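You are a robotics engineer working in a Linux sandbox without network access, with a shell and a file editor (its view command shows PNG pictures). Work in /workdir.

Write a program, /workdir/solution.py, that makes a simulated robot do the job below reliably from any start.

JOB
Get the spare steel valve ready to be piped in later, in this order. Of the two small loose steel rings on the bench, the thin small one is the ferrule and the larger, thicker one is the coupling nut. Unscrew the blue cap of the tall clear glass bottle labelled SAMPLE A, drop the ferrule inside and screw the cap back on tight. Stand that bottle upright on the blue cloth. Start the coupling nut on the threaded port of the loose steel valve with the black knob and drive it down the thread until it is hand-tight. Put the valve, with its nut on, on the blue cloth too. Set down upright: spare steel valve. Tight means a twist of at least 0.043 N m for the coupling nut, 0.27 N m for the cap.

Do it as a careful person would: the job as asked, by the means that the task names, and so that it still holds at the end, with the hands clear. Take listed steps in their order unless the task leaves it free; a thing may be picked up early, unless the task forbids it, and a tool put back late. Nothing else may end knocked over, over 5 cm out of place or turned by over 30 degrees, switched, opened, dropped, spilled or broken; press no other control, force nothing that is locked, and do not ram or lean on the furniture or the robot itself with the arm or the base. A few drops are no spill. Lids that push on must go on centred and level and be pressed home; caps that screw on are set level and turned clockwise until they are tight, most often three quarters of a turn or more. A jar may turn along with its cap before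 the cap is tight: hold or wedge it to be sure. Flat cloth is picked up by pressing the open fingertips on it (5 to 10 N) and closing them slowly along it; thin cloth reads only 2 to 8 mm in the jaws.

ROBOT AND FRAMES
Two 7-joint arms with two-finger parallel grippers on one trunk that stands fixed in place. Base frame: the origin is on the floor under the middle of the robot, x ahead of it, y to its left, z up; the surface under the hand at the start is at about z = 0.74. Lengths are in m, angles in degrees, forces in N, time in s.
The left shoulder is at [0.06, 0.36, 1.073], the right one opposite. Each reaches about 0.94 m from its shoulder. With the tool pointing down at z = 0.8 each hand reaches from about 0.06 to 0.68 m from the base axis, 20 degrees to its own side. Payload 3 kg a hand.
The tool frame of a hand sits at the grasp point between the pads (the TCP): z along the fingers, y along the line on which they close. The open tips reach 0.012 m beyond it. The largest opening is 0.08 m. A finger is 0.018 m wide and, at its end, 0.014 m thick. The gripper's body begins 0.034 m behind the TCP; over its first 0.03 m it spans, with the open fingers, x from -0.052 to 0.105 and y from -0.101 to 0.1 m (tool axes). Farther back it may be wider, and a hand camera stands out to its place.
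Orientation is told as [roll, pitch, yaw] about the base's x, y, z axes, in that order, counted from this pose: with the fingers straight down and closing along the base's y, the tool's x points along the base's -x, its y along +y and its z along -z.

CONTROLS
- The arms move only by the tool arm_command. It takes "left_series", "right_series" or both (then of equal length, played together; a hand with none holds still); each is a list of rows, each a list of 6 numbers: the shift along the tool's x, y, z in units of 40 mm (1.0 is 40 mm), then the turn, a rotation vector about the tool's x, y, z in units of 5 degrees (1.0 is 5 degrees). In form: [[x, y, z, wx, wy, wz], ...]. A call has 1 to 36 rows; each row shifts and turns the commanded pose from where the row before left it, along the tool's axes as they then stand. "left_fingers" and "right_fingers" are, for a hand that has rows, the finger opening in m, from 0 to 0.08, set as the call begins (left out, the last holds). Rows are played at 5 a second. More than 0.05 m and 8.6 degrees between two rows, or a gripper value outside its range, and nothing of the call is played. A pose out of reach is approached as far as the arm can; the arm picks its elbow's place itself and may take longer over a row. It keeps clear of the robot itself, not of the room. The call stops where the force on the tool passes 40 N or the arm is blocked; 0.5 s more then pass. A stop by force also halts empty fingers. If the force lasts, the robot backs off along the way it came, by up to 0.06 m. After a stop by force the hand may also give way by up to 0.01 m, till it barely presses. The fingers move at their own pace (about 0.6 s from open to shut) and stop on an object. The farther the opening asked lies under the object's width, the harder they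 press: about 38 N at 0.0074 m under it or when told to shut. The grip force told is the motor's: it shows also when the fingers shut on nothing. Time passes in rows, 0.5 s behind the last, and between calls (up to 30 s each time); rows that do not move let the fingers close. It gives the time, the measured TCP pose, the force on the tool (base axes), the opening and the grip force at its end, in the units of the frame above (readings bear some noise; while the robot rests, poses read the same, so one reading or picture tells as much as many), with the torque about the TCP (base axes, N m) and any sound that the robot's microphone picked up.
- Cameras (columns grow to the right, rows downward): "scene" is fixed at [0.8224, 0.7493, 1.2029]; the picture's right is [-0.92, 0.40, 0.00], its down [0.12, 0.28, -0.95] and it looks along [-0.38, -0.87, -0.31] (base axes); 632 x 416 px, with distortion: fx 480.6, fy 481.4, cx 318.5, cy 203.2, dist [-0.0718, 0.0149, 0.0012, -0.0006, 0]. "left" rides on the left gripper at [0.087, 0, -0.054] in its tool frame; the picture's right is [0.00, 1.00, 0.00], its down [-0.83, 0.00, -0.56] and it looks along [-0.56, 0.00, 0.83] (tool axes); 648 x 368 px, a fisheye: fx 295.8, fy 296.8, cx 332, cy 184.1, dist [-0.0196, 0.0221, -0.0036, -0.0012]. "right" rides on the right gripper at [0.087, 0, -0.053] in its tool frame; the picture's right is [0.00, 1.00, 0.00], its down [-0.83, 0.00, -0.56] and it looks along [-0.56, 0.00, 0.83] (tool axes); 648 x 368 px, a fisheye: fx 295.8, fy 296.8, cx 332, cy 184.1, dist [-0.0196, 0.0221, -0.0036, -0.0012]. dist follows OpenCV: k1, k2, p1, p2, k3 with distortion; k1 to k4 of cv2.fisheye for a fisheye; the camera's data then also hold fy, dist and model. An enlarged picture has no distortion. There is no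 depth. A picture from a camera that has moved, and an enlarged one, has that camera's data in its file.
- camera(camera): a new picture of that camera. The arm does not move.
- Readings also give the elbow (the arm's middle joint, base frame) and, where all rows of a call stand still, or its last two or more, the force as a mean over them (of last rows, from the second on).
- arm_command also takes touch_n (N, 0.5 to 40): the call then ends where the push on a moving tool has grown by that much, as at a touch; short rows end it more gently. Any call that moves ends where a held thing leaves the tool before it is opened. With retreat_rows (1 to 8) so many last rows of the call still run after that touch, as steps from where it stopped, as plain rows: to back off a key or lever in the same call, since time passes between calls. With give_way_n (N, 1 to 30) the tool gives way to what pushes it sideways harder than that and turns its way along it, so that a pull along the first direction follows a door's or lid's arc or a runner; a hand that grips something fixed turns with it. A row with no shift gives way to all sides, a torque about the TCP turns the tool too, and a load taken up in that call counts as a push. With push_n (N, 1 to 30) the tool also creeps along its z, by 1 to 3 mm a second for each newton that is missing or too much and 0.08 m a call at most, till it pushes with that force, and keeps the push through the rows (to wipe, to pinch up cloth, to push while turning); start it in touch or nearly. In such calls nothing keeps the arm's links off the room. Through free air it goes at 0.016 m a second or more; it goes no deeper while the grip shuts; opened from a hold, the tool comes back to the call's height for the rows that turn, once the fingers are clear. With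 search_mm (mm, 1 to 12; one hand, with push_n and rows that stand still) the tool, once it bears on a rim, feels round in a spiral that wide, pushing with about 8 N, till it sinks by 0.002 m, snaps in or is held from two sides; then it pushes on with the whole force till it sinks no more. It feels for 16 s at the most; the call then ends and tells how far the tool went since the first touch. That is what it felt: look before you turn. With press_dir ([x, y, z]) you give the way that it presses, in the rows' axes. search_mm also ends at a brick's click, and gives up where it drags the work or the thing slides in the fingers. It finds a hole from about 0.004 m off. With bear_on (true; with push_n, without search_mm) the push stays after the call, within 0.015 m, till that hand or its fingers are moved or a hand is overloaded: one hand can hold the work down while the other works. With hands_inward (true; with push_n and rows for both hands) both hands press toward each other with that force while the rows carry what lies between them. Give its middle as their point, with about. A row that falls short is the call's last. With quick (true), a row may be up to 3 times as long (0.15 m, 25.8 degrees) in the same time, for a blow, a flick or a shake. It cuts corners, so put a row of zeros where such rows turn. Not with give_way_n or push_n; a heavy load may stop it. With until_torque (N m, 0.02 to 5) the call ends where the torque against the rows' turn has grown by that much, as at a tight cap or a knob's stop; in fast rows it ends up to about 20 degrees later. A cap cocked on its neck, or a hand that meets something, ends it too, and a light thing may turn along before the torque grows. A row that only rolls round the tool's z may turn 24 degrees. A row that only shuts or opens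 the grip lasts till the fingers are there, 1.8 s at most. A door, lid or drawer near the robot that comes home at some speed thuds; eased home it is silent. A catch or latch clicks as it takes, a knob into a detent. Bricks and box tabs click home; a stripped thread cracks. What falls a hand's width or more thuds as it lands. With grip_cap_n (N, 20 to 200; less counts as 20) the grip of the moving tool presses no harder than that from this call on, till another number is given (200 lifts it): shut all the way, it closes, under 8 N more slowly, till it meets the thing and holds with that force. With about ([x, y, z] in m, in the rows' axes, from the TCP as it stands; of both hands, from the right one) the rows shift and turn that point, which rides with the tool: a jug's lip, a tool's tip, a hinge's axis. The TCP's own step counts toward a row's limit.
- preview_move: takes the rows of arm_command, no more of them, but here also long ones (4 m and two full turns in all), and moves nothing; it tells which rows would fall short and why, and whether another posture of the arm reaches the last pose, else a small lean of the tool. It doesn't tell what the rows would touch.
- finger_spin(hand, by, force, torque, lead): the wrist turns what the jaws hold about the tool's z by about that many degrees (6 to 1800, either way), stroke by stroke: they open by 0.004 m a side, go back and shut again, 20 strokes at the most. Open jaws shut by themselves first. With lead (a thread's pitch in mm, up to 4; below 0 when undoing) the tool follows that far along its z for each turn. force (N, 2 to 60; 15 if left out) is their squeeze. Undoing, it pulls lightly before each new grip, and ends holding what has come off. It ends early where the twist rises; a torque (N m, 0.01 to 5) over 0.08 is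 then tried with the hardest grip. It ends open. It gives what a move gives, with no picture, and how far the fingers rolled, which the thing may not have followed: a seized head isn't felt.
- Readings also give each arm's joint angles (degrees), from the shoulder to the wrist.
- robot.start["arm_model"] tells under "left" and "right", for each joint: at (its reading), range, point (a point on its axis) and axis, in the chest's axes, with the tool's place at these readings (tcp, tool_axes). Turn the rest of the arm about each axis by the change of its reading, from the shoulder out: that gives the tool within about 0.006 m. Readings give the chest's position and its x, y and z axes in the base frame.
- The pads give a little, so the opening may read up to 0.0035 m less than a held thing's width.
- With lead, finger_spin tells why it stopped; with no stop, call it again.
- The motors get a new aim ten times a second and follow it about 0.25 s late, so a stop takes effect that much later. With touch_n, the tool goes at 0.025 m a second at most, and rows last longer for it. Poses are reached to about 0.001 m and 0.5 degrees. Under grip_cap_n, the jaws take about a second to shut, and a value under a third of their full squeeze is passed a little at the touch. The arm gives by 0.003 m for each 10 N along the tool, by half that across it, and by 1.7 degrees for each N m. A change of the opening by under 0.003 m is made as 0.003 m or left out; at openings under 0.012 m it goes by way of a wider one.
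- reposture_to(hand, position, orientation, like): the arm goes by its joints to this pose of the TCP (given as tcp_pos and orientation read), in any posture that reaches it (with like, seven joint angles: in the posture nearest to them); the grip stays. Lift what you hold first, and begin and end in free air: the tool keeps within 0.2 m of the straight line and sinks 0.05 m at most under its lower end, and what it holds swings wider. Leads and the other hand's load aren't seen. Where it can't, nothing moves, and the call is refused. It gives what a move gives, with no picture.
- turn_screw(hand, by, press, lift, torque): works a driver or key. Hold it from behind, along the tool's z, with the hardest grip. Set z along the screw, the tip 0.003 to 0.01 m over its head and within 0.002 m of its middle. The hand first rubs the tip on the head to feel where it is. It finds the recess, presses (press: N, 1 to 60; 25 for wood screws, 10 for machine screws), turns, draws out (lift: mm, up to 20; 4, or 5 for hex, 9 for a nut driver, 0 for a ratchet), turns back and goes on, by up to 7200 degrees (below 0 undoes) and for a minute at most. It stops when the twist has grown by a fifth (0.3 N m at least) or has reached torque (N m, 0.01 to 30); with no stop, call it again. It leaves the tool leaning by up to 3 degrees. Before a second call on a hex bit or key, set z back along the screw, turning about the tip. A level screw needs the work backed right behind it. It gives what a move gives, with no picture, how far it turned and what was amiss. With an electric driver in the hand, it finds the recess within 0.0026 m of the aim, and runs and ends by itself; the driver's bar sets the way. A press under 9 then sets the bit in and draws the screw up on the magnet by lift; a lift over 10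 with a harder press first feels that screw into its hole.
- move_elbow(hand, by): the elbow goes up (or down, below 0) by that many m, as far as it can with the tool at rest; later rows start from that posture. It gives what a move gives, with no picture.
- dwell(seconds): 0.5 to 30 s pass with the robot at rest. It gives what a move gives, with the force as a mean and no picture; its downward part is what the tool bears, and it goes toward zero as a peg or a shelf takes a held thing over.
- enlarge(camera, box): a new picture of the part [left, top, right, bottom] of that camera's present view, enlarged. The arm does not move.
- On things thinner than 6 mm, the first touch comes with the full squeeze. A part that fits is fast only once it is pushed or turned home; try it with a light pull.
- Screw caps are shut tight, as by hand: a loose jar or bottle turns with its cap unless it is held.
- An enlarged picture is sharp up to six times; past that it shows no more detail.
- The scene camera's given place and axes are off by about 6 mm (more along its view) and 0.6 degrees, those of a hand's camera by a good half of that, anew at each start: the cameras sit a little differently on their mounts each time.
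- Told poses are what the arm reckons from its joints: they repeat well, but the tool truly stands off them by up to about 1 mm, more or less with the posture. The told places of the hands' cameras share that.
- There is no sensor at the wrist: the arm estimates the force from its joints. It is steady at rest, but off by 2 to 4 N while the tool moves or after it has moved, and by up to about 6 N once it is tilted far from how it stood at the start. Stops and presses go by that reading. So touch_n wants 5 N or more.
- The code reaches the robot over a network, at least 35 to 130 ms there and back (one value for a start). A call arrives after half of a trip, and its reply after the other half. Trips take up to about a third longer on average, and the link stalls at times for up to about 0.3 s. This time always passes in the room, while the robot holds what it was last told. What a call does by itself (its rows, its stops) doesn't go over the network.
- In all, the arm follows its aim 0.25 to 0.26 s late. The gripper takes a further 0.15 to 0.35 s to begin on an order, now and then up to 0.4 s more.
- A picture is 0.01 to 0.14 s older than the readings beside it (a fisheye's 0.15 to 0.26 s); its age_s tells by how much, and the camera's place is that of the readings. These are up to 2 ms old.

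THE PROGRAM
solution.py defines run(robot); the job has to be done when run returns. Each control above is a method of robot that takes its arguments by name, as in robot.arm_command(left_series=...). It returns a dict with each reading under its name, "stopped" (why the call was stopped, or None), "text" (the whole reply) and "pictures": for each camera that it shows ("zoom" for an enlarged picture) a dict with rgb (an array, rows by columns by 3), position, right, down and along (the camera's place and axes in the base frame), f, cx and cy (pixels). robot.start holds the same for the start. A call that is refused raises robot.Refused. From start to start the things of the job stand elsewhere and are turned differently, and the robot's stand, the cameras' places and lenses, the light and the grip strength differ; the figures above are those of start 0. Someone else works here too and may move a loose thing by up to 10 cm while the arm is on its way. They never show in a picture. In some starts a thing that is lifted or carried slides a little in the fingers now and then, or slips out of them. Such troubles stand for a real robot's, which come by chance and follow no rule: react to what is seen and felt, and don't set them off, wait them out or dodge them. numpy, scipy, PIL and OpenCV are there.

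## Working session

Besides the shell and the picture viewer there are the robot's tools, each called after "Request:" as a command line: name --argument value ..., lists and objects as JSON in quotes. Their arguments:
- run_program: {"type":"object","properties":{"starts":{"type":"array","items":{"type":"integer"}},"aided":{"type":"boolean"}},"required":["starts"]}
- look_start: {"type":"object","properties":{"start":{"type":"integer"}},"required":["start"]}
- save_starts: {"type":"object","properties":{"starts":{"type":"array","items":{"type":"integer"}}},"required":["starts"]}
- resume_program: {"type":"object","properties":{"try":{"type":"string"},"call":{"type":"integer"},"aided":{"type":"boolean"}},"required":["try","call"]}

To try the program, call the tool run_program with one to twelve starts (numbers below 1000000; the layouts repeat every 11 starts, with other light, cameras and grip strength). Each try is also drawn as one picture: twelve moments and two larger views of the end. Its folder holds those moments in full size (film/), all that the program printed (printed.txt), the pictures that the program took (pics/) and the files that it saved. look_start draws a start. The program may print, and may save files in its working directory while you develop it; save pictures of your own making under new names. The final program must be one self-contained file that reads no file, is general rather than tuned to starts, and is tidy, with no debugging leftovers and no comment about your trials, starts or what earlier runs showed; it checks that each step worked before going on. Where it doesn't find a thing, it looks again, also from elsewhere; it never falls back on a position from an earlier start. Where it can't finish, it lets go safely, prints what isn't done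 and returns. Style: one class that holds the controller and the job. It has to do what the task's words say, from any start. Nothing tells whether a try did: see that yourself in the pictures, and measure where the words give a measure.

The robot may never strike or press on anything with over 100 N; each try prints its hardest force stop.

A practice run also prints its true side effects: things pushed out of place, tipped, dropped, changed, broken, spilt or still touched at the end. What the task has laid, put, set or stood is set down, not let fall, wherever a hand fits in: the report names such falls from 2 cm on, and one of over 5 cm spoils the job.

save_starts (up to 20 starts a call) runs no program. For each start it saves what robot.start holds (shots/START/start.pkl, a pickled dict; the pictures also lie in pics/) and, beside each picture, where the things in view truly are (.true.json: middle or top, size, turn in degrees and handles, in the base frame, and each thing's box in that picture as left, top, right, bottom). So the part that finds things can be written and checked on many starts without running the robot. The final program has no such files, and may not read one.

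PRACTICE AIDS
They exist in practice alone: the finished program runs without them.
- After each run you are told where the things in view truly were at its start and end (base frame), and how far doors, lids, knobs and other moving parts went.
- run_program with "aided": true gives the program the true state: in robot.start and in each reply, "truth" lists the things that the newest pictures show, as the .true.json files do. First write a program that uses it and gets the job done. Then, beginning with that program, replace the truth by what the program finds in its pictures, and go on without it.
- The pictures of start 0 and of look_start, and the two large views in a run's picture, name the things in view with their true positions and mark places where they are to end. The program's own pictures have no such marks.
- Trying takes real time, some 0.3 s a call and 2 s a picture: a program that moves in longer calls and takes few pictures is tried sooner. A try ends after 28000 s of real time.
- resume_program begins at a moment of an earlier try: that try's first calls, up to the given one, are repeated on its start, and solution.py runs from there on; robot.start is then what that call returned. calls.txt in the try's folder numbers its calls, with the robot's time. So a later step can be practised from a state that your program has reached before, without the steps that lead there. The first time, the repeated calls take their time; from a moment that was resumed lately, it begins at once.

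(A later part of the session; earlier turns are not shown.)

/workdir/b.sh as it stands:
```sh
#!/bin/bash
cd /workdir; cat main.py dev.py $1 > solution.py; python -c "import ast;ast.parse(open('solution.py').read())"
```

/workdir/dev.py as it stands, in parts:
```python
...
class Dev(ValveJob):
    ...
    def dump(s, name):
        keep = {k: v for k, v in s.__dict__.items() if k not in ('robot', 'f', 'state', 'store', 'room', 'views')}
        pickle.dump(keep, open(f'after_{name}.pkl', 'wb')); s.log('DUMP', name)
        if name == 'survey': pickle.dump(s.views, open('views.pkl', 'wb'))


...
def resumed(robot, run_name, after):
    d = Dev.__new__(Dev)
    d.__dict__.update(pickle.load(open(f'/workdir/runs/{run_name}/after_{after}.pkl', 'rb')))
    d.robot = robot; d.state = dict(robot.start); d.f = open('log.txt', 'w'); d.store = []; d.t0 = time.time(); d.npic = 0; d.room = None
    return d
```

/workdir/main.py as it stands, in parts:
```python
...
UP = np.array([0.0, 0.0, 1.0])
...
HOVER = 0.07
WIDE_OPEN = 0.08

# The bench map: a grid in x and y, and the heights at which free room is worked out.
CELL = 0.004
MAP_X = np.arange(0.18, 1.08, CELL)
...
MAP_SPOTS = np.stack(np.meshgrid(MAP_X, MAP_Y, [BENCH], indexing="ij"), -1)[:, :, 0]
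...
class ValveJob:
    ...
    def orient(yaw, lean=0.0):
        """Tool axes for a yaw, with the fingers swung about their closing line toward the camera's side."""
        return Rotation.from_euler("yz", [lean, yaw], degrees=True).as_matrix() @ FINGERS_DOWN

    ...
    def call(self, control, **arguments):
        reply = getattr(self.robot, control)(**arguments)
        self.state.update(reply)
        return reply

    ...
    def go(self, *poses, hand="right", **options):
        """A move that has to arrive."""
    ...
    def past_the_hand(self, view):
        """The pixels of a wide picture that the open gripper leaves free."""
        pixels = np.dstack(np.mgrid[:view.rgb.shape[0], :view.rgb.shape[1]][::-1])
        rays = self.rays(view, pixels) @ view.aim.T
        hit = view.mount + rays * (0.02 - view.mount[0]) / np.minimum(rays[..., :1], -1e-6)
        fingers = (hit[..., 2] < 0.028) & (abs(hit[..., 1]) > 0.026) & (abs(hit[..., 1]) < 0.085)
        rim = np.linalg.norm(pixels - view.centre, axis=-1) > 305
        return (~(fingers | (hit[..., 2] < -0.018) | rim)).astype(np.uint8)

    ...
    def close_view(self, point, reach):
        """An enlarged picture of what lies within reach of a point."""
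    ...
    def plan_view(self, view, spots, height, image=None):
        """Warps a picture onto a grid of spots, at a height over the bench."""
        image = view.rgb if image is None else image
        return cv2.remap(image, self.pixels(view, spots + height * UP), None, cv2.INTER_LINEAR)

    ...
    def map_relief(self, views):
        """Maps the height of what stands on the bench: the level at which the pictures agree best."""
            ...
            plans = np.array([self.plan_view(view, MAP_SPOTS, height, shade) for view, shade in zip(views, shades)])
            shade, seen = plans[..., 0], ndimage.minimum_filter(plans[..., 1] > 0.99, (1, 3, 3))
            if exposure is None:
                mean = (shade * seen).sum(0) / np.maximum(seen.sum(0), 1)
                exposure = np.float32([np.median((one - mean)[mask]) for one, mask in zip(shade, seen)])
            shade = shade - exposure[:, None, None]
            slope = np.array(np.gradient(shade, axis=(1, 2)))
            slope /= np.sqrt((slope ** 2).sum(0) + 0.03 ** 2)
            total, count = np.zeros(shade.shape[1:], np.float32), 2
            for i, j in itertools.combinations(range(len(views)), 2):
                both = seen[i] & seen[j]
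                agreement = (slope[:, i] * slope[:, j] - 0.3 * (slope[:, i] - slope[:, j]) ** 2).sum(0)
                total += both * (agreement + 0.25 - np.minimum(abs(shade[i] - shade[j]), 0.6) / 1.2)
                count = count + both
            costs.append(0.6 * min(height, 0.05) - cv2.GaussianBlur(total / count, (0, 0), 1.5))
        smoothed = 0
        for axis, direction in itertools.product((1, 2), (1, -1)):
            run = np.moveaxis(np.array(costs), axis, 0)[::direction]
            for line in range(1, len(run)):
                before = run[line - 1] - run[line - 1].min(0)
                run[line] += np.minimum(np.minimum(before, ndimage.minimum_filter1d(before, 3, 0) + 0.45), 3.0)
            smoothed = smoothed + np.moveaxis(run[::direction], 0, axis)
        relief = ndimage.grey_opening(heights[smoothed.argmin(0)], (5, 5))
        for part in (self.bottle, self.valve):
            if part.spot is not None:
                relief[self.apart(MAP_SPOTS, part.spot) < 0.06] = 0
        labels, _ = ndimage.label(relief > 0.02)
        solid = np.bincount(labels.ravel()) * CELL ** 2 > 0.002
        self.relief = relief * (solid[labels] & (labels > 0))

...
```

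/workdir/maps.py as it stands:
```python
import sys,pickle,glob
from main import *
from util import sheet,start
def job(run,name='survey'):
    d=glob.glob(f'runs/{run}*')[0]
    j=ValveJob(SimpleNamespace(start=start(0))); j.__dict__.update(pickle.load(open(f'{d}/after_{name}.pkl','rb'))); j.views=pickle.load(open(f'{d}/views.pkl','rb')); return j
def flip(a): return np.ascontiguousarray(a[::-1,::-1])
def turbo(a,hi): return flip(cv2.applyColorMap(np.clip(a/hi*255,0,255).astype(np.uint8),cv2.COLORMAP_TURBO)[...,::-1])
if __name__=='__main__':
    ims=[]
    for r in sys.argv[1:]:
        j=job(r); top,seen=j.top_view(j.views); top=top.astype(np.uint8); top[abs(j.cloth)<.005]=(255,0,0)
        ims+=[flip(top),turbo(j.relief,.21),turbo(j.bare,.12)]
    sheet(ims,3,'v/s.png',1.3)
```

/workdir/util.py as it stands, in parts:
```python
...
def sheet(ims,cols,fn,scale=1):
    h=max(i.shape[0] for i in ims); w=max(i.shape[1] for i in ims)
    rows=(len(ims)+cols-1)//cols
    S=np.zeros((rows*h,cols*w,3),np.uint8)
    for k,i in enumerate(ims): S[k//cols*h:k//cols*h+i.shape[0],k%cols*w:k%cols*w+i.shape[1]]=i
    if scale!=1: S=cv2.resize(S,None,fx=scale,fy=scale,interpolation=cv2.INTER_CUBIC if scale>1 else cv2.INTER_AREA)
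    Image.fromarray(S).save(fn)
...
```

Request:
run_program --starts '[12,14,17,20,21,13]' --aided true

```text
start 12: the program ran to its end; ended at 44 s after 41 calls; force stops 0; side effects: none; picture: runs/022_start12/film.png
truly, at the start (base frame, m): lab bottle middle [0.49, -0.218, 0.808], turned -128.0 degrees; steel ferrule middle [0.853, -0.144, 0.744], turned 164.0 degrees; wiping cloth middle [0.367, 0.098, 0.741], its own corners [[0.244, 0.224, 0.741], [0.24, -0.015, 0.741], [0.481, -0.022, 0.741], [0.486, 0.217, 0.741]], 100% lying open; spare angle valve middle [0.39, -0.497, 0.79], turned -39.0 degrees; slit foam collar middle [0.715, -0.436, 0.907]; front organiser lid middle [0.647, 0.227, 0.896], turned to -0.0 degrees (shut 0.0, open 100.0); cap middle [0.49, -0.218, 0.869], turned -128.0 degrees; foam pad middle [0.712, -0.434, 0.882]; ultrasonic cleaner lid middle [0.712, -0.446, 0.867], turned to -0.0 degrees (shut 0.0, open 100.0); spare valve knob middle [0.346, -0.465, 0.764], turned to -0.0 degrees (shut 0.0, open 180.0); second organiser lid middle [0.704, 0.227, 0.896], turned to -0.0 degrees (shut 0.0, open 100.0); soapy water tray middle [0.528, -0.45, 0.761], turned -90.0 degrees; measuring jug middle [0.59, -0.7, 0.812], turned -70.0 degrees; third organiser lid middle [0.761, 0.227, 0.896], turned to -0.0 degrees (shut 0.0, open 100.0); ultrasonic cleaner start key middle [0.704, -0.343, 0.815], slid to -0.0 (shut 0.0, open 0.002)
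truly, at the end (base frame, m): lab bottle middle [0.49, -0.218, 0.808], turned -128.0 degrees; steel ferrule middle [0.853, -0.144, 0.744], turned 164.0 degrees; wiping cloth middle [0.367, 0.098, 0.741], its own corners [[0.244, 0.224, 0.741], [0.24, -0.015, 0.741], [0.481, -0.022, 0.741], [0.486, 0.217, 0.741]], 100% lying open; spare angle valve middle [0.39, -0.497, 0.79], turned -39.0 degrees; slit foam collar middle [0.715, -0.436, 0.907]; foam pad middle [0.712, -0.434, 0.882]; lower rod holder bolt middle [0.938, -0.451, 1.075], turned to 0.0 degrees (shut 0.0, open 360.0); ultrasonic cleaner lid middle [0.712, -0.446, 0.867], turned to -0.0 degrees (shut 0.0, open 100.0); lower rod holder middle [0.938, -0.488, 1.078], slid to 0.0 (shut 0.0, open 0.17); ultrasonic cleaner start key middle [0.704, -0.343, 0.815], slid to -0.0 (shut 0.0, open 0.002); ultrasonic cleaner middle [0.721, -0.444, 0.802], turned -91.0 degrees; spare lead plug middle [0.734, -0.308, 0.748], turned -90.0 degrees; tied mains lead middle [0.857, -0.294, 0.748]; twist tie middle [0.871, -0.296, 0.751], turned -90.0 degrees; small quartz wool tuft middle [0.886, -0.326, 0.753]; coupling nut middle [0.85, -0.215, 0.748], turned -90.0 degrees
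truly, parts that move: front organiser lid turns from 0 (shut) to 100 (open) degrees: -0 at the start, -0 to -0 on the way, -0 at the end; ultrasonic cleaner lid turns from 0 (shut) to 100 (open) degrees: -0 at the start, -0 to -0 on the way, -0 at the end; spare valve knob turns from 0 (shut) to 180 (open) degrees: -0 at the start, -0 to -0 on the way, -0 at the end; second organiser lid turns from 0 (shut) to 100 (open) degrees: -0 at the start, -0 to -0 on the way, -0 at the end; third organiser lid turns from 0 (shut) to 100 (open) degrees: -0 at the start, -0 to -0 on the way, -0 at the end; ultrasonic cleaner start key slides from 0 (shut) to 2 (open) mm: -0 at the start, -0 to -0 on the way, -0 at the end; lower rod holder bolt turns from 0 (shut) to 360 (open) degrees: 0 at the start, 0 to 0 on the way, 0 at the end; lower rod holder slides from 0 (shut) to 170 (open) mm: 0 at the start, 0 to 0 on the way, 0 at the end

start 14: the program ran to its end; ended at 42 s after 41 calls; force stops 0; side effects: none; picture: runs/022_start14/film.png
truly, at the start (base frame, m): lab bottle middle [0.541, -0.294, 0.808], turned 100.0 degrees; steel ferrule middle [0.676, -0.379, 0.744], turned 121.0 degrees; wiping cloth middle [0.367, -0.002, 0.741], its own corners [[0.244, 0.124, 0.741], [0.24, -0.115, 0.741], [0.481, -0.122, 0.741], [0.486, 0.117, 0.741]], 100% lying open; spare angle valve middle [0.299, -0.269, 0.79], turned 68.0 degrees; front organiser lid middle [0.647, 0.127, 0.896], turned to -0.0 degrees (shut 0.0, open 100.0); centring ring middle [0.646, 0.023, 0.832], turned 70.0 degrees; second organiser lid middle [0.704, 0.127, 0.896], turned to -0.0 degrees (shut 0.0, open 100.0); centring ring middle [0.644, 0.075, 0.832], turned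 30.0 degrees; slit foam collar middle [0.715, -0.536, 0.907]; cap middle [0.541, -0.294, 0.869], turned 100.0 degrees; third organiser lid middle [0.761, 0.127, 0.896], turned to -0.0 degrees (shut 0.0, open 100.0); centring ring middle [0.646, 0.127, 0.832], turned -10.0 degrees; flange clamp middle [0.748, 0.042, 0.836], turned -90.0 degrees; foam pad middle [0.712, -0.534, 0.882]; ultrasonic cleaner lid middle [0.712, -0.546, 0.867], turned to -0.0 degrees (shut 0.0, open 100.0); centring ring middle [0.644, 0.179, 0.832], turned -50.0 degrees
truly, at the end (base frame, m): lab bottle middle [0.541, -0.294, 0.808], turned 100.0 degrees; steel ferrule middle [0.676, -0.379, 0.744], turned 121.0 degrees; wiping cloth middle [0.367, -0.002, 0.741], its own corners [[0.244, 0.124, 0.741], [0.24, -0.115, 0.741], [0.481, -0.122, 0.741], [0.486, 0.117, 0.741]], 100% lying open; spare angle valve middle [0.299, -0.269, 0.79], turned 68.0 degrees; slit foam collar middle [0.715, -0.536, 0.907]; foam pad middle [0.712, -0.534, 0.882]; ultrasonic cleaner start key middle [0.704, -0.443, 0.815], slid to -0.0 (shut 0.0, open 0.002); ultrasonic cleaner lid middle [0.712, -0.546, 0.867], turned to -0.0 degrees (shut 0.0, open 100.0); cap middle [0.541, -0.294, 0.869], turned 100.0 degrees; spare lead plug middle [0.734, -0.408, 0.748], turned -90.0 degrees; method sheet middle [0.734, -0.296, 0.74], its own corners [[0.607, -0.203, 0.74], [0.605, -0.385, 0.74], [0.862, -0.389, 0.74], [0.864, -0.207, 0.74]], 100% lying open; coupling nut middle [0.85, -0.315, 0.748], turned -90.0 degrees; tied mains lead middle [0.857, -0.394, 0.748]; twist tie middle [0.871, -0.396, 0.751], turned -90.0 degrees; ultrasonic cleaner middle [0.721, -0.544, 0.802], turned -91.0 degrees; small quartz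 wool tuft middle [0.886, -0.426, 0.753]
truly, parts that move: front organiser lid turns from 0 (shut) to 100 (open) degrees: -0 at the start, -0 to -0 on the way, -0 at the end; second organiser lid turns from 0 (shut) to 100 (open) degrees: -0 at the start, -0 to -0 on the way, -0 at the end; third organiser lid turns from 0 (shut) to 100 (open) degrees: -0 at the start, -0 to -0 on the way, -0 at the end; ultrasonic cleaner lid turns from 0 (shut) to 100 (open) degrees: -0 at the start, -0 to -0 on the way, -0 at the end; ultrasonic cleaner start key slides from 0 (shut) to 2 (open) mm: -0 at the start, -0 to -0 on the way, -0 at the end; spare valve knob turns from 0 (shut) to 180 (open) degrees: -0 at the start, -0 to -0 on the way, -0 at the end; rear organiser lid turns from 0 (shut) to 100 (open) degrees: -0 at the start, -0 to -0 on the way, -0 at the end

start 17: the program ran to its end; ended at 43 s after 41 calls; force stops 0; side effects: none; picture: runs/022_start17/film.png
truly, at the start (base frame, m): lab bottle middle [0.587, -0.384, 0.808], turned 0.0 degrees; steel ferrule middle [0.731, -0.294, 0.744], turned 78.0 degrees; wiping cloth middle [0.417, -0.052, 0.741], its own corners [[0.294, 0.074, 0.741], [0.29, -0.165, 0.741], [0.531, -0.172, 0.741], [0.536, 0.067, 0.741]], 100% lying open; spare angle valve middle [0.439, -0.269, 0.79], turned 6.0 degrees; cap middle [0.587, -0.384, 0.869], turned 0.0 degrees; front organiser lid middle [0.697, 0.077, 0.896], turned to -0.0 degrees (shut 0.0, open 100.0); spare valve knob middle [0.385, -0.278, 0.764], turned to -0.0 degrees (shut 0.0, open 180.0); lid middle [0.59, 0.16, 0.829], turned -90.0 degrees; second organiser lid middle [0.754, 0.077, 0.896], turned to -0.0 degrees (shut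 0.0, open 100.0); third organiser lid middle [0.811, 0.077, 0.896], turned to -0.0 degrees (shut 0.0, open 100.0); lid middle [0.59, 0.24, 0.829], turned -90.0 degrees; silica sand jar middle [0.59, 0.16, 0.786], turned -90.0 degrees
truly, at the end (base frame, m): lab bottle middle [0.587, -0.384, 0.808], turned 0.0 degrees; steel ferrule middle [0.731, -0.294, 0.744], turned 78.0 degrees; wiping cloth middle [0.417, -0.052, 0.741], its own corners [[0.294, 0.074, 0.741], [0.29, -0.165, 0.741], [0.531, -0.172, 0.741], [0.536, 0.067, 0.741]], 100% lying open; spare angle valve middle [0.439, -0.269, 0.79], turned 6.0 degrees; cap middle [0.587, -0.384, 0.869], turned 0.0 degrees; ultrasonic cleaner start key middle [0.754, -0.493, 0.815], slid to -0.0 (shut 0.0, open 0.002); slit foam collar middle [0.765, -0.586, 0.907]; foam pad middle [0.762, -0.584, 0.882]; ultrasonic cleaner lid middle [0.762, -0.596, 0.867], turned to -0.0 degrees (shut 0.0, open 100.0); method sheet middle [0.784, -0.346, 0.74], its own corners [[0.657, -0.253, 0.74], [0.655, -0.435, 0.74], [0.912, -0.439, 0.74], [0.914, -0.257, 0.74]], 100% lying open; spare lead plug middle [0.784, -0.458, 0.748], turned -90.0 degrees; coupling nut middle [0.9, -0.365, 0.748], turned -90.0 degrees; lower rod holder bolt middle [0.988, -0.601, 1.075], turned to 0.0 degrees (shut 0.0, open 360.0); tied mains lead middle [0.907, -0.444, 0.748]; twist tie middle [0.921, -0.446, 0.751], turned -90.0 degrees; marker pen middle [0.655, -0.175, 0.749], turned -82.0 degrees
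truly, parts that move: front organiser lid turns from 0 (shut) to 100 (open) degrees: -0 at the start, -0 to -0 on the way, -0 at the end; spare valve knob turns from 0 (shut) to 180 (open) degrees: -0 at the start, -0 to -0 on the way, -0 at the end; second organiser lid turns from 0 (shut) to 100 (open) degrees: -0 at the start, -0 to -0 on the way, -0 at the end; third organiser lid turns from 0 (shut) to 100 (open) degrees: -0 at the start, -0 to -0 on the way, -0 at the end; ultrasonic cleaner start key slides from 0 (shut) to 2 (open) mm: -0 at the start, -0 to -0 on the way, -0 at the end; ultrasonic cleaner lid turns from 0 (shut) to 100 (open) degrees: -0 at the start, -0 to -0 on the way, -0 at the end; rear organiser lid turns from 0 (shut) to 100 (open) degrees: -0 at the start, -0 to -0 on the way, -0 at the end; lower rod holder bolt turns from 0 (shut) to 360 (open) degrees: 0 at the start, 0 to 0 on the way, 0 at the end

start 20: the program ran to its end; ended at 44 s after 41 calls; force stops 0; side effects: none; picture: runs/022_start20/film.png
truly, at the start (base frame, m): lab bottle middle [0.54, -0.239, 0.808], turned 30.0 degrees; steel ferrule middle [0.707, -0.332, 0.744], turned -38.0 degrees; wiping cloth middle [0.417, 0.048, 0.741], its own corners [[0.294, 0.174, 0.741], [0.29, -0.065, 0.741], [0.531, -0.072, 0.741], [0.536, 0.167, 0.741]], 100% lying open; spare angle valve middle [0.348, -0.418, 0.79], turned -37.0 degrees; front organiser lid middle [0.697, 0.177, 0.896], turned to -0.0 degrees (shut 0.0, open 100.0); second organiser lid middle [0.754, 0.177, 0.896], turned to -0.0 degrees (shut 0.0, open 100.0); cap middle [0.54, -0.239, 0.869], turned 30.0 degrees; third organiser lid middle [0.811, 0.177, 0.896], turned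 to -0.0 degrees (shut 0.0, open 100.0); lid middle [0.59, 0.26, 0.829], turned -90.0 degrees; slit foam collar middle [0.765, -0.486, 0.907]; flange clamp middle [0.798, 0.092, 0.836], turned -90.0 degrees; foam pad middle [0.762, -0.484, 0.882]; marker pen middle [0.655, -0.075, 0.749], turned -82.0 degrees; flange clamp middle [0.796, 0.18, 0.836], turned -90.0 degrees; ultrasonic cleaner lid middle [0.762, -0.496, 0.867], turned to -0.0 degrees (shut 0.0, open 100.0); rear organiser lid middle [0.868, 0.177, 0.896], turned to -0.0 degrees (shut 0.0, open 100.0)
truly, at the end (base frame, m): lab bottle middle [0.54, -0.239, 0.808], turned 30.0 degrees; steel ferrule middle [0.707, -0.332, 0.744], turned -38.0 degrees; wiping cloth middle [0.417, 0.048, 0.741], its own corners [[0.294, 0.174, 0.741], [0.29, -0.065, 0.741], [0.531, -0.072, 0.741], [0.536, 0.167, 0.741]], 100% lying open; spare angle valve middle [0.348, -0.418, 0.79], turned -37.0 degrees; slit foam collar middle [0.765, -0.486, 0.907]; foam pad middle [0.762, -0.484, 0.882]; ultrasonic cleaner lid middle [0.762, -0.496, 0.867], turned to -0.0 degrees (shut 0.0, open 100.0); ultrasonic cleaner start key middle [0.754, -0.393, 0.815], slid to -0.0 (shut 0.0, open 0.002); lower rod holder bolt middle [0.988, -0.501, 1.075], turned to 0.0 degrees (shut 0.0, open 360.0); lower rod holder middle [0.988, -0.538, 1.078], slid to 0.0 (shut 0.0, open 0.17); cap middle [0.54, -0.239, 0.869], turned 30.0 degrees; ultrasonic cleaner middle [0.771, -0.494, 0.802], turned -91.0 degrees; spare lead plug middle [0.784, -0.358, 0.748], turned -90.0 degrees; method sheet middle [0.784, -0.246, 0.74], its own corners [[0.657, -0.153, 0.74], [0.655, -0.335, 0.74], [0.912, -0.339, 0.74], [0.914, -0.157, 0.74]], 100% lying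 open; tied mains lead middle [0.907, -0.344, 0.748]; twist tie middle [0.921, -0.346, 0.751], turned -90.0 degrees
truly, parts that move: front organiser lid turns from 0 (shut) to 100 (open) degrees: -0 at the start, -0 to -0 on the way, -0 at the end; second organiser lid turns from 0 (shut) to 100 (open) degrees: -0 at the start, -0 to -0 on the way, -0 at the end; third organiser lid turns from 0 (shut) to 100 (open) degrees: -0 at the start, -0 to -0 on the way, -0 at the end; ultrasonic cleaner lid turns from 0 (shut) to 100 (open) degrees: -0 at the start, -0 to -0 on the way, -0 at the end; rear organiser lid turns from 0 (shut) to 100 (open) degrees: -0 at the start, -0 to -0 on the way, -0 at the end; ultrasonic cleaner start key slides from 0 (shut) to 2 (open) mm: -0 at the start, -0 to -0 on the way, -0 at the end; spare valve knob turns from 0 (shut) to 180 (open) degrees: -0 at the start, -0 to -0 on the way, -0 at the end; flange clamp jaw turns from 0 (shut) to 110 (open) degrees: -0 at the start, -0 to -0 on the way, -0 at the end

start 21: the program ran to its end; ended at 40 s after 41 calls; force stops 0; side effects: none; picture: runs/022_start21/film.png
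truly, at the start (base frame, m): lab bottle middle [0.592, -0.28, 0.808], turned 124.0 degrees; steel ferrule middle [0.81, -0.155, 0.744], turned -3.0 degrees; wiping cloth middle [0.467, 0.098, 0.741], its own corners [[0.345, 0.224, 0.741], [0.34, -0.015, 0.741], [0.581, -0.022, 0.741], [0.586, 0.217, 0.741]], 100% lying open; spare angle valve middle [0.378, -0.392, 0.79], turned -173.0 degrees; cap middle [0.592, -0.28, 0.869], turned 124.0 degrees; spare valve knob middle [0.432, -0.382, 0.764], turned to -0.0 degrees (shut 0.0, open 180.0); soapy water tray middle [0.628, -0.45, 0.761], turned -90.0 degrees; slit foam collar middle [0.815, -0.437, 0.907]; front organiser lid middle [0.747, 0.227, 0.896], turned to -0.0 degrees (shut 0.0, open 100.0); foam pad middle [0.812, -0.434, 0.882]
truly, at the end (base frame, m): lab bottle middle [0.592, -0.28, 0.808], turned 124.0 degrees; steel ferrule middle [0.81, -0.155, 0.744], turned -3.0 degrees; wiping cloth middle [0.467, 0.098, 0.741], its own corners [[0.345, 0.224, 0.741], [0.34, -0.015, 0.741], [0.581, -0.022, 0.741], [0.586, 0.217, 0.741]], 100% lying open; spare angle valve middle [0.378, -0.392, 0.79], turned -173.0 degrees; slit foam collar middle [0.815, -0.437, 0.907]; foam pad middle [0.812, -0.434, 0.882]; ultrasonic cleaner lid middle [0.812, -0.446, 0.867], turned to -0.0 degrees (shut 0.0, open 100.0); ultrasonic cleaner start key middle [0.804, -0.343, 0.815], slid to -0.0 (shut 0.0, open 0.002); cap middle [0.592, -0.28, 0.869], turned 124.0 degrees; ultrasonic cleaner middle [0.821, -0.444, 0.802], turned -92.0 degrees; lower rod holder bolt middle [1.037, -0.451, 1.075], turned to 0.0 degrees (shut 0.0, open 360.0); lower rod holder middle [1.037, -0.488, 1.078], slid to 0.0 (shut 0.0, open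 0.17); spare lead plug middle [0.834, -0.308, 0.748], turned -90.0 degrees; soapy water tray middle [0.628, -0.45, 0.761], turned -90.0 degrees; method sheet middle [0.834, -0.196, 0.74], its own corners [[0.707, -0.103, 0.74], [0.704, -0.285, 0.74], [0.961, -0.289, 0.74], [0.964, -0.107, 0.74]], 100% lying open; tied mains lead middle [0.957, -0.294, 0.748]
truly, parts that move: spare valve knob turns from 0 (shut) to 180 (open) degrees: -0 at the start, -0 to -0 on the way, -0 at the end; front organiser lid turns from 0 (shut) to 100 (open) degrees: -0 at the start, -0 to -0 on the way, -0 at the end; ultrasonic cleaner lid turns from 0 (shut) to 100 (open) degrees: -0 at the start, -0 to -0 on the way, -0 at the end; ultrasonic cleaner start key slides from 0 (shut) to 2 (open) mm: -0 at the start, -0 to -0 on the way, -0 at the end; lower rod holder bolt turns from 0 (shut) to 360 (open) degrees: 0 at the start, 0 to 0 on the way, 0 at the end; lower rod holder slides from 0 (shut) to 170 (open) mm: 0 at the start, 0 to 0 on the way, 0 at the end; second organiser lid turns from 0 (shut) to 100 (open) degrees: -0 at the start, -0 to -0 on the way, -0 at the end; third organiser lid turns from 0 (shut) to 100 (open) degrees: -0 at the start, -0 to -0 on the way, -0 at the end

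start 13: the program ran to its end; ended at 45 s after 41 calls; force stops 0; side effects: none; picture: runs/022_start13/film.png
truly, at the start (base frame, m): lab bottle middle [0.513, -0.234, 0.808], turned -14.0 degrees; steel ferrule middle [0.726, -0.148, 0.744], turned -107.0 degrees; wiping cloth middle [0.367, 0.098, 0.741], its own corners [[0.244, 0.224, 0.741], [0.24, -0.015, 0.741], [0.481, -0.022, 0.741], [0.486, 0.217, 0.741]], 100% lying open; spare angle valve middle [0.309, -0.196, 0.79], turned -144.0 degrees; cap middle [0.513, -0.234, 0.869], turned -14.0 degrees; front organiser lid middle [0.647, 0.227, 0.896], turned to -0.0 degrees (shut 0.0, open 100.0); second organiser lid middle [0.704, 0.227, 0.896], turned to -0.0 degrees (shut 0.0, open 100.0); third organiser lid middle [0.761, 0.227, 0.896], turned to -0.0 degrees (shut 0.0, open 100.0); slit foam collar middle [0.715, -0.436, 0.907]; flange clamp jaw middle [0.769, 0.142, 0.836], turned to -0.0 degrees (shut 0.0, open 110.0); foam pad middle [0.712, -0.434, 0.882]; rear organiser lid middle [0.818, 0.227, 0.896], turned to -0.0 degrees (shut 0.0, open 100.0); ultrasonic cleaner lid middle [0.712, -0.446, 0.867], turned to -0.0 degrees (shut 0.0, open 100.0); hose nozzle middle [0.815, 0.149, 0.851], turned 30.0 degrees; marker pen middle [0.605, -0.025, 0.749], turned -82.0 degrees; spare valve knob middle [0.352, -0.162, 0.764], turned to -0.0 degrees (shut 0.0, open 180.0)
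truly, at the end (base frame, m): lab bottle middle [0.513, -0.234, 0.808], turned -14.0 degrees; steel ferrule middle [0.726, -0.148, 0.744], turned -107.0 degrees; wiping cloth middle [0.367, 0.098, 0.741], its own corners [[0.244, 0.224, 0.741], [0.24, -0.015, 0.741], [0.481, -0.022, 0.741], [0.486, 0.217, 0.741]], 100% lying open; spare angle valve middle [0.309, -0.196, 0.79], turned -144.0 degrees; slit foam collar middle [0.715, -0.436, 0.907]; foam pad middle [0.712, -0.434, 0.882]; lower rod holder bolt middle [0.938, -0.451, 1.075], turned to 0.0 degrees (shut 0.0, open 360.0); ultrasonic cleaner lid middle [0.712, -0.446, 0.867], turned to -0.0 degrees (shut 0.0, open 100.0); lower rod holder middle [0.938, -0.488, 1.078], slid to 0.0 (shut 0.0, open 0.17); ultrasonic cleaner start key middle [0.704, -0.343, 0.815], slid to -0.0 (shut 0.0, open 0.002); ultrasonic cleaner middle [0.721, -0.444, 0.802], turned -91.0 degrees; spare lead plug middle [0.734, -0.308, 0.748], turned -90.0 degrees; cap middle [0.513, -0.234, 0.869], turned -14.0 degrees; tied mains lead middle [0.857, -0.294, 0.748]; twist tie middle [0.871, -0.296, 0.751], turned -90.0 degrees; small quartz wool tuft middle [0.886, -0.326, 0.753]
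truly, parts that move: front organiser lid turns from 0 (shut) to 100 (open) degrees: -0 at the start, -0 to -0 on the way, -0 at the end; second organiser lid turns from 0 (shut) to 100 (open) degrees: -0 at the start, -0 to -0 on the way, -0 at the end; third organiser lid turns from 0 (shut) to 100 (open) degrees: -0 at the start, -0 to -0 on the way, -0 at the end; flange clamp jaw turns from 0 (shut) to 110 (open) degrees: -0 at the start, -0 to -0 on the way, -0 at the end; rear organiser lid turns from 0 (shut) to 100 (open) degrees: -0 at the start, -0 to -0 on the way, -0 at the end; ultrasonic cleaner lid turns from 0 (shut) to 100 (open) degrees: -0 at the start, -0 to -0 on the way, -0 at the end; spare valve knob turns from 0 (shut) to 180 (open) degrees: -0 at the start, -0 to -0 on the way, -0 at the end; ultrasonic cleaner start key slides from 0 (shut) to 2 (open) mm: -0 at the start, -0 to -0 on the way, -0 at the end
```

```bash
cd /workdir; for s in 12 14 17 20 21 13; do grep -h "CAL\|CAND" runs/022_start$s/log.txt | sed 's/.*#41\] //; s/, 0.74\]/]/g' | cut -c1-48 | tr '\n' '|'; echo; done; python maps.py 022_start12 022_start14 022_start17 022_start20 022_start21 022_start13; python - <<'E'
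from PIL import Image
im=Image.open('/workdir/v/s.png'); w,h=im.size; o=Image.new('RGB',(w*4//3,h//2)); o.paste(im.crop((0,0,w*2//3,h//2)),(0,0)); o.paste(im.crop((0,h//2,w*2//3,h)),(w*2//3,0)); o.resize((1400,int(1400*o.size[1]/o.size[0]))).save('/workdir/v/s.png')
E
```

```text
CAL 10 [-5.3  1.2  3.7] [0.1  0.07 0.15]|CAND bottle [[0.491, -0.218], [0.705, 0.147], [0|CAND valve [[0.39, -0.498], [0.839, -0.242], [0.|CAND nut [[0.85, -0.215], [0.327, -0.508], [0.38|CAND ferrule [[0.85, -0.144], [0.388, -0.59], [0|
CAL 10 [-3.6  1.   1.1] [ 0.05 -0.08  0.13]|CAND bottle [[0.539, -0.294], [0.554, 0.186], [0|CAND valve [[0.3, -0.272], [0.836, -0.321], [0.8|CAND nut [[0.848, -0.316], [0.275, -0.218], [0.2|CAND ferrule [[0.674, -0.378], [0.232, -0.221], |
CAL 10 [ 0.2 -1.5 -0.9] [0.43 0.14 0.04]|CAND bottle [[0.585, -0.383], [0.597, 0.148], [0|CAND valve [[0.438, -0.27], [0.713, -0.272], [0.|CAND nut [[0.898, -0.363], [0.453, -0.218], [0.4|CAND ferrule [[0.728, -0.292], [0.456, -0.361], |
CAL 10 [ 4.9 -0.7 -5.5] [-0.34  0.11 -0.1 ]|CAND bottle [[0.543, -0.236], [0.696, 0.099], [0|CAND valve [[0.347, -0.42], [0.882, -0.279], [0.|CAND nut [[0.901, -0.267], [0.341, -0.543], [0.3|CAND ferrule [[0.708, -0.329], [0.26, -0.483], [|
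CAL 10 [ 3.6  2.2 -2.6] [-0.05 -0.23  0.38]|CAND bottle [[0.591, -0.279], [0.749, 0.162], [0|CAND valve [[0.378, -0.387], [0.63, 0.031]] 12.4|CAND nut [[0.95, -0.215], [0.382, -0.508], [0.37|CAND ferrule [[0.811, -0.157], [0.381, -0.522], |
CAL 10 [ 2.4  5.  -0.3] [-0.25  0.03  0.3 ]|CAND bottle [[0.513, -0.234], [0.705, 0.151], [0|CAND valve [[0.308, -0.192], [0.837, -0.189], [0|CAND nut [[0.85, -0.215], [0.286, -0.117], [0.29|CAND ferrule [[0.727, -0.149], [0.281, -0.11], [|
```

View /workdir/v/s.png

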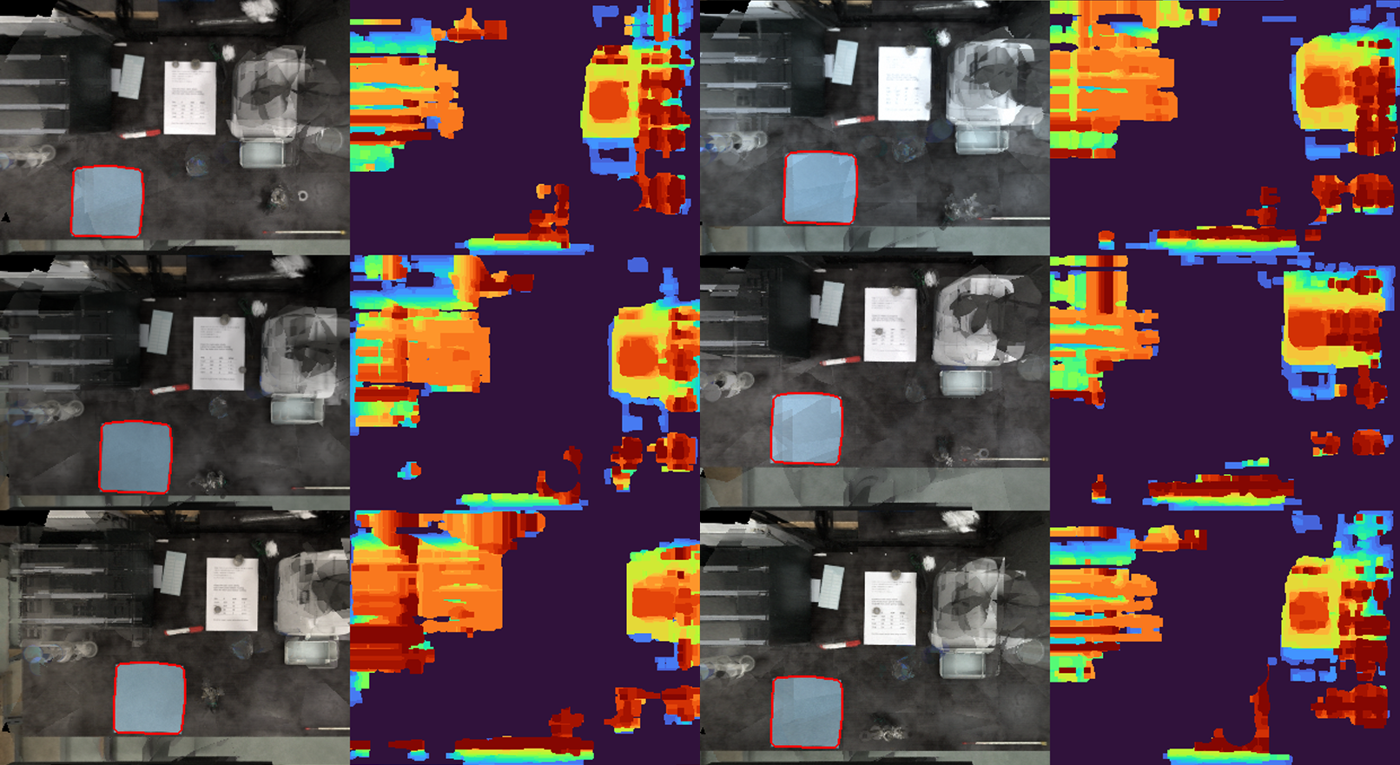

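```bash
cd /workdir; cat > m2.py <<'E'
from maps import *
j=job('022_start17'); ims=[]
for v in j.views[:1]+j.views[1:2]+j.views[3:6]+j.views[9:]:
    im=v.rgb.copy(); im[j.unblocked==0,0]=np.minimum(im[j.unblocked==0,0].astype(int)+70,255); ims.append(im)
seen=np.array([j.plan_view(v,MAP_SPOTS,0.,j.unblocked)>0 for v in j.views]).sum(0)
seen2=np.array([j.plan_view(v,MAP_SPOTS,0.2,j.unblocked)>0 for v in j.views]).sum(0)
ims.append(np.hstack([turbo(seen,10),turbo(seen2,10)]))
sheet(ims,3,'v/s.png',.65)
E
python m2.py
```

```text
(no output)
```

View /workdir/v/s.png

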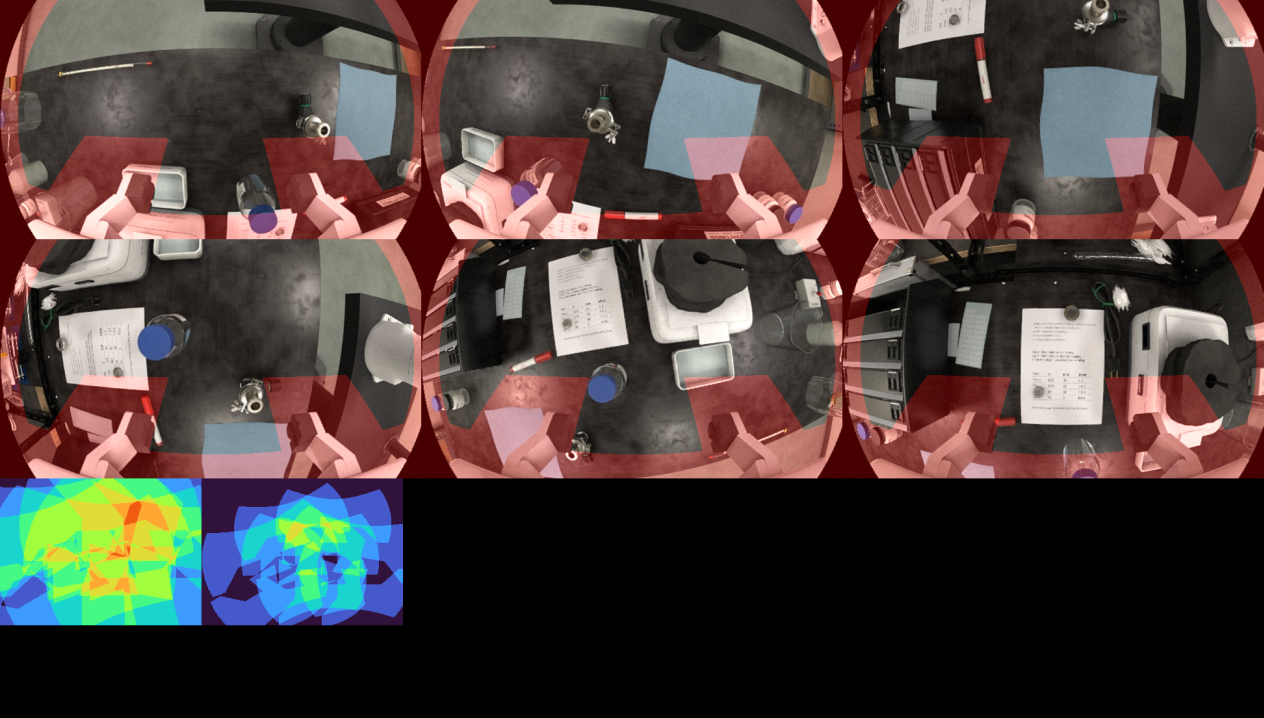

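```bash
cd /workdir; python - <<'E'
s=open('main.py').read()
s=s.replace("(hit[..., 2] < 0.028) & (abs(hit[..., 1]) > 0.026) & (abs(hit[..., 1]) < 0.085)","(hit[..., 2] < 0.012) & (abs(hit[..., 1]) > 0.026) & (abs(hit[..., 1]) < 0.075)")
s=s.replace("total, count = np.zeros(shade.shape[1:], np.float32), 2\n","total, count = np.full(shade.shape[1:], PRI, np.float32), CNT\n")
s=s.replace("        labels, _ = ndimage.label(relief > 0.02)\n","        relief[MAP_X < MAP_SPOTS[self.cloth > 0, 0].min() + 0.03] = 0\n        labels, _ = ndimage.label(relief > 0.02)\n")
s=s.replace("WIDE_OPEN = 0.08\n","WIDE_OPEN = 0.08\nPRI=-1; CNT=3\n")
open('main.py','w').write(s)
E
cat > m3.py <<'E'
from maps import *
import main
ims=[]
for r in ['021','022_start12','022_start14','022_start17','022_start20','022_start21']:
    j=job(r); j.unblocked=j.past_the_hand(j.lens)
    for main.PRI,main.CNT in [(-.5,2),(-1,3),(-2,4)]:
        j.map_relief(j.views); ims.append(turbo(j.relief,.21))
v=j.views[0]; im=v.rgb.copy(); im[j.unblocked==0,0]=np.minimum(im[j.unblocked==0,0].astype(int)+70,255)
ims.append(cv2.resize(im,(310,176)))
sheet(ims,6,'v/s.png',.75)
E
time python m3.py
```

```text
real	0m27.101s
user	0m27.130s
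sys	0m0.210s
```

View /workdir/v/s.png

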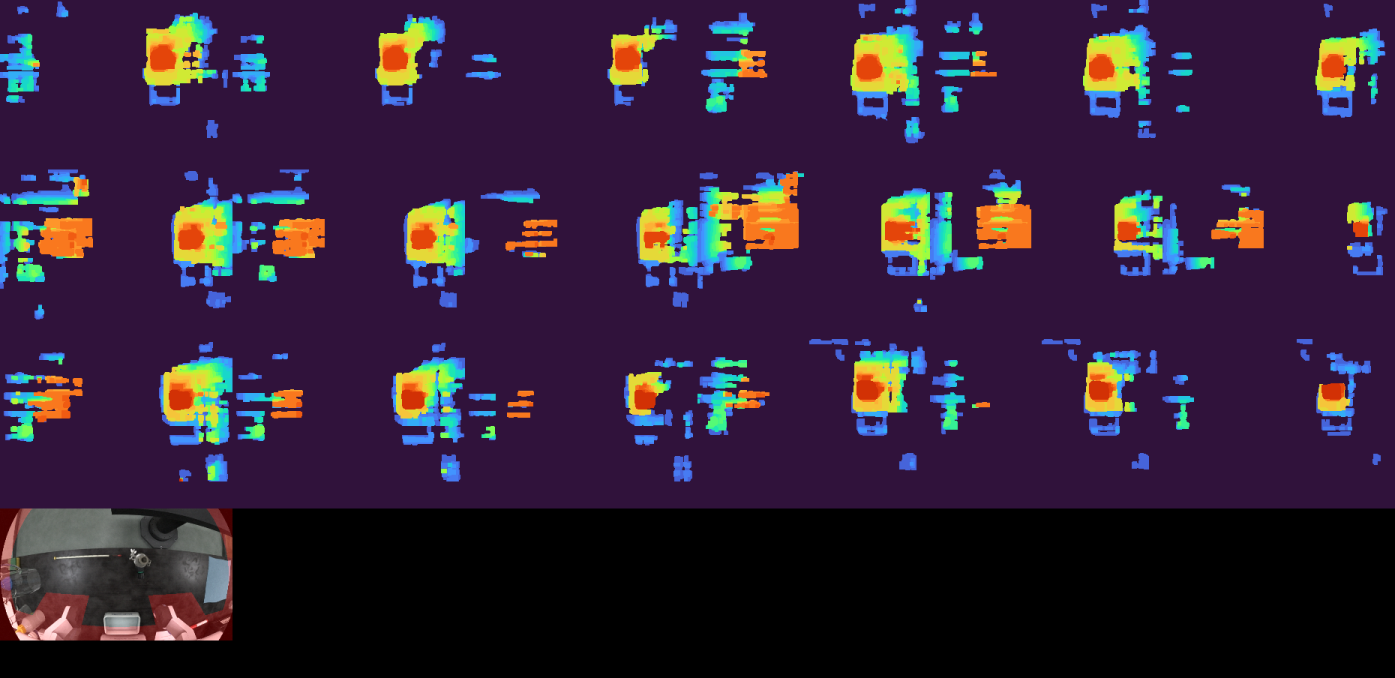

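```bash
cd /workdir; python - <<'E'
s=open('main.py').read()
s=s.replace("PRI=-1; CNT=3\n","").replace("PRI, np.float32), CNT","-0.5, np.float32), 2")
s=s.replace("""        solid = np.bincount(labels.ravel()) * CELL ** 2 > 0.002
""","""        solid = np.bincount(labels.ravel(), np.where(self.bare > 0, 0.2, 1.0).ravel()) * CELL ** 2 > 0.0015
""")
open('main.py','w').write(s)
E
cat > x2.py <<'E'
def run(robot):
    d = resumed(robot,'021_start11','drop_ferrule'); b=d.bottle.spot; A=d.side_hold.heading; V=[]
    V.append(d.close_view(b+.07*UP,.1)); V.append(d.close_view(b+.136*UP,.06)); V.append(d.close_view(b+.01*UP,.06))
    R=d.orient(A+180,30); cam=d.lens.mount
    for hgt in (.12,):
        d.go((b+(.136+hgt)*UP-R@cam,R),opening=.08)
        V.append(d.close_view(b+.136*UP,.04))
    R=d.orient(A+180,0)
    d.go((b+(.136+.10)*UP-R@cam+.02*UP,R),opening=.08)
    V.append(d.close_view(b+.136*UP,.04))
    d.call('camera',camera='left')
    pickle.dump(V,open('V.pkl','wb'))
E
./b.sh x2.py
```

```text
(no output)
```

Request:
resume_program --try "021_start11" --call 113 --aided true

```text
start 11: the program ran to its end; ended at 241 s after 13 calls; force stops 0; side effects: reagent bottle is still touched; picture: runs/023_start11/film.png
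truly, at the start (base frame, m): lab bottle middle [0.595, -0.219, 0.808], turned 124.0 degrees; steel ferrule middle [0.782, -0.204, 0.744], turned -31.0 degrees; wiping cloth middle [0.417, 0.148, 0.741], its own corners [[0.295, 0.274, 0.741], [0.29, 0.035, 0.741], [0.531, 0.028, 0.741], [0.536, 0.267, 0.741]], 100% lying open; spare angle valve middle [0.468, -0.358, 0.79], turned -130.0 degrees; front organiser lid middle [0.697, 0.277, 0.896], turned to -0.0 degrees (shut 0.0, open 100.0); cap middle [0.595, -0.219, 0.869], turned 124.0 degrees; second organiser lid middle [0.754, 0.277, 0.896], turned to -0.0 degrees (shut 0.0, open 100.0); third organiser lid middle [0.811, 0.277, 0.896], turned to -0.0 degrees (shut 0.0, open 100.0); spare valve knob middle [0.501, -0.314, 0.764], turned to -0.0 degrees (shut 0.0, open 180.0); flange clamp jaw middle [0.819, 0.192, 0.836], turned to -0.0 degrees (shut 0.0, open 110.0); slit foam collar middle [0.765, -0.387, 0.907]; rear organiser lid middle [0.868, 0.277, 0.896], turned to -0.0 degrees (shut 0.0, open 100.0); foam pad middle [0.762, -0.384, 0.882]; soapy water tray middle [0.578, -0.4, 0.761], turned -90.0 degrees; lid middle [0.59, 0.36, 0.829], turned -90.0 degrees
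truly, at the end (base frame, m): lab bottle middle [0.579, -0.101, 0.808], turned 127.0 degrees; steel ferrule middle [0.578, -0.102, 0.749], turned 177.0 degrees; wiping cloth middle [0.417, 0.148, 0.741], its own corners [[0.295, 0.274, 0.741], [0.29, 0.035, 0.741], [0.531, 0.028, 0.741], [0.536, 0.267, 0.741]], 100% lying open; spare angle valve middle [0.468, -0.358, 0.79], turned -130.0 degrees; marker pen middle [0.655, 0.025, 0.749], turned -82.0 degrees; cap middle [0.754, -0.017, 0.753], turned -148.0 degrees; method sheet middle [0.784, -0.146, 0.74], its own corners [[0.657, -0.052, 0.74], [0.654, -0.234, 0.74], [0.911, -0.239, 0.74], [0.914, -0.057, 0.74]], 100% lying open; spare valve knob middle [0.501, -0.314, 0.764], turned to -0.0 degrees (shut 0.0, open 180.0); ultrasonic cleaner start key middle [0.754, -0.293, 0.815], slid to -0.0 (shut 0.0, open 0.002); spare lead plug middle [0.784, -0.258, 0.748], turned -90.0 degrees; soapy water tray middle [0.578, -0.4, 0.761], turned -90.0 degrees; label sheet middle [0.86, 0.063, 0.741], its own corners [[0.791, 0.109, 0.74], [0.78, 0.04, 0.74], [0.928, 0.017, 0.74], [0.939, 0.086, 0.74]], 100% lying open; coupling nut middle [0.9, -0.165, 0.748], turned -90.0 degrees; front organiser lid middle [0.697, 0.277, 0.896], turned to -0.0 degrees (shut 0.0, open 100.0); foam pad middle [0.762, -0.384, 0.882]; backing slip middle [0.848, 0.123, 0.741], its own corners [[0.81, 0.146, 0.74], [0.807, 0.106, 0.74], [0.887, 0.101, 0.74], [0.89, 0.14, 0.74]], 100% lying open
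truly, parts that move: front organiser lid turns from 0 (shut) to 100 (open) degrees: -0 at the start, -0 to -0 on the way, -0 at the end; second organiser lid turns from 0 (shut) to 100 (open) degrees: -0 at the start, -0 to -0 on the way, -0 at the end; third organiser lid turns from 0 (shut) to 100 (open) degrees: -0 at the start, -0 to -0 on the way, -0 at the end; spare valve knob turns from 0 (shut) to 180 (open) degrees: -0 at the start, -0 to -0 on the way, -0 at the end; flange clamp jaw turns from 0 (shut) to 110 (open) degrees: -0 at the start, -0 to -0 on the way, -0 at the end; rear organiser lid turns from 0 (shut) to 100 (open) degrees: -0 at the start, -0 to -0 on the way, -0 at the end; ultrasonic cleaner lid turns from 0 (shut) to 100 (open) degrees: -0 at the start, -0 to -0 on the way, -0 at the end; ultrasonic cleaner start key slides from 0 (shut) to 2 (open) mm: -0 at the start, -0 to -0 on the way, -0 at the end
```

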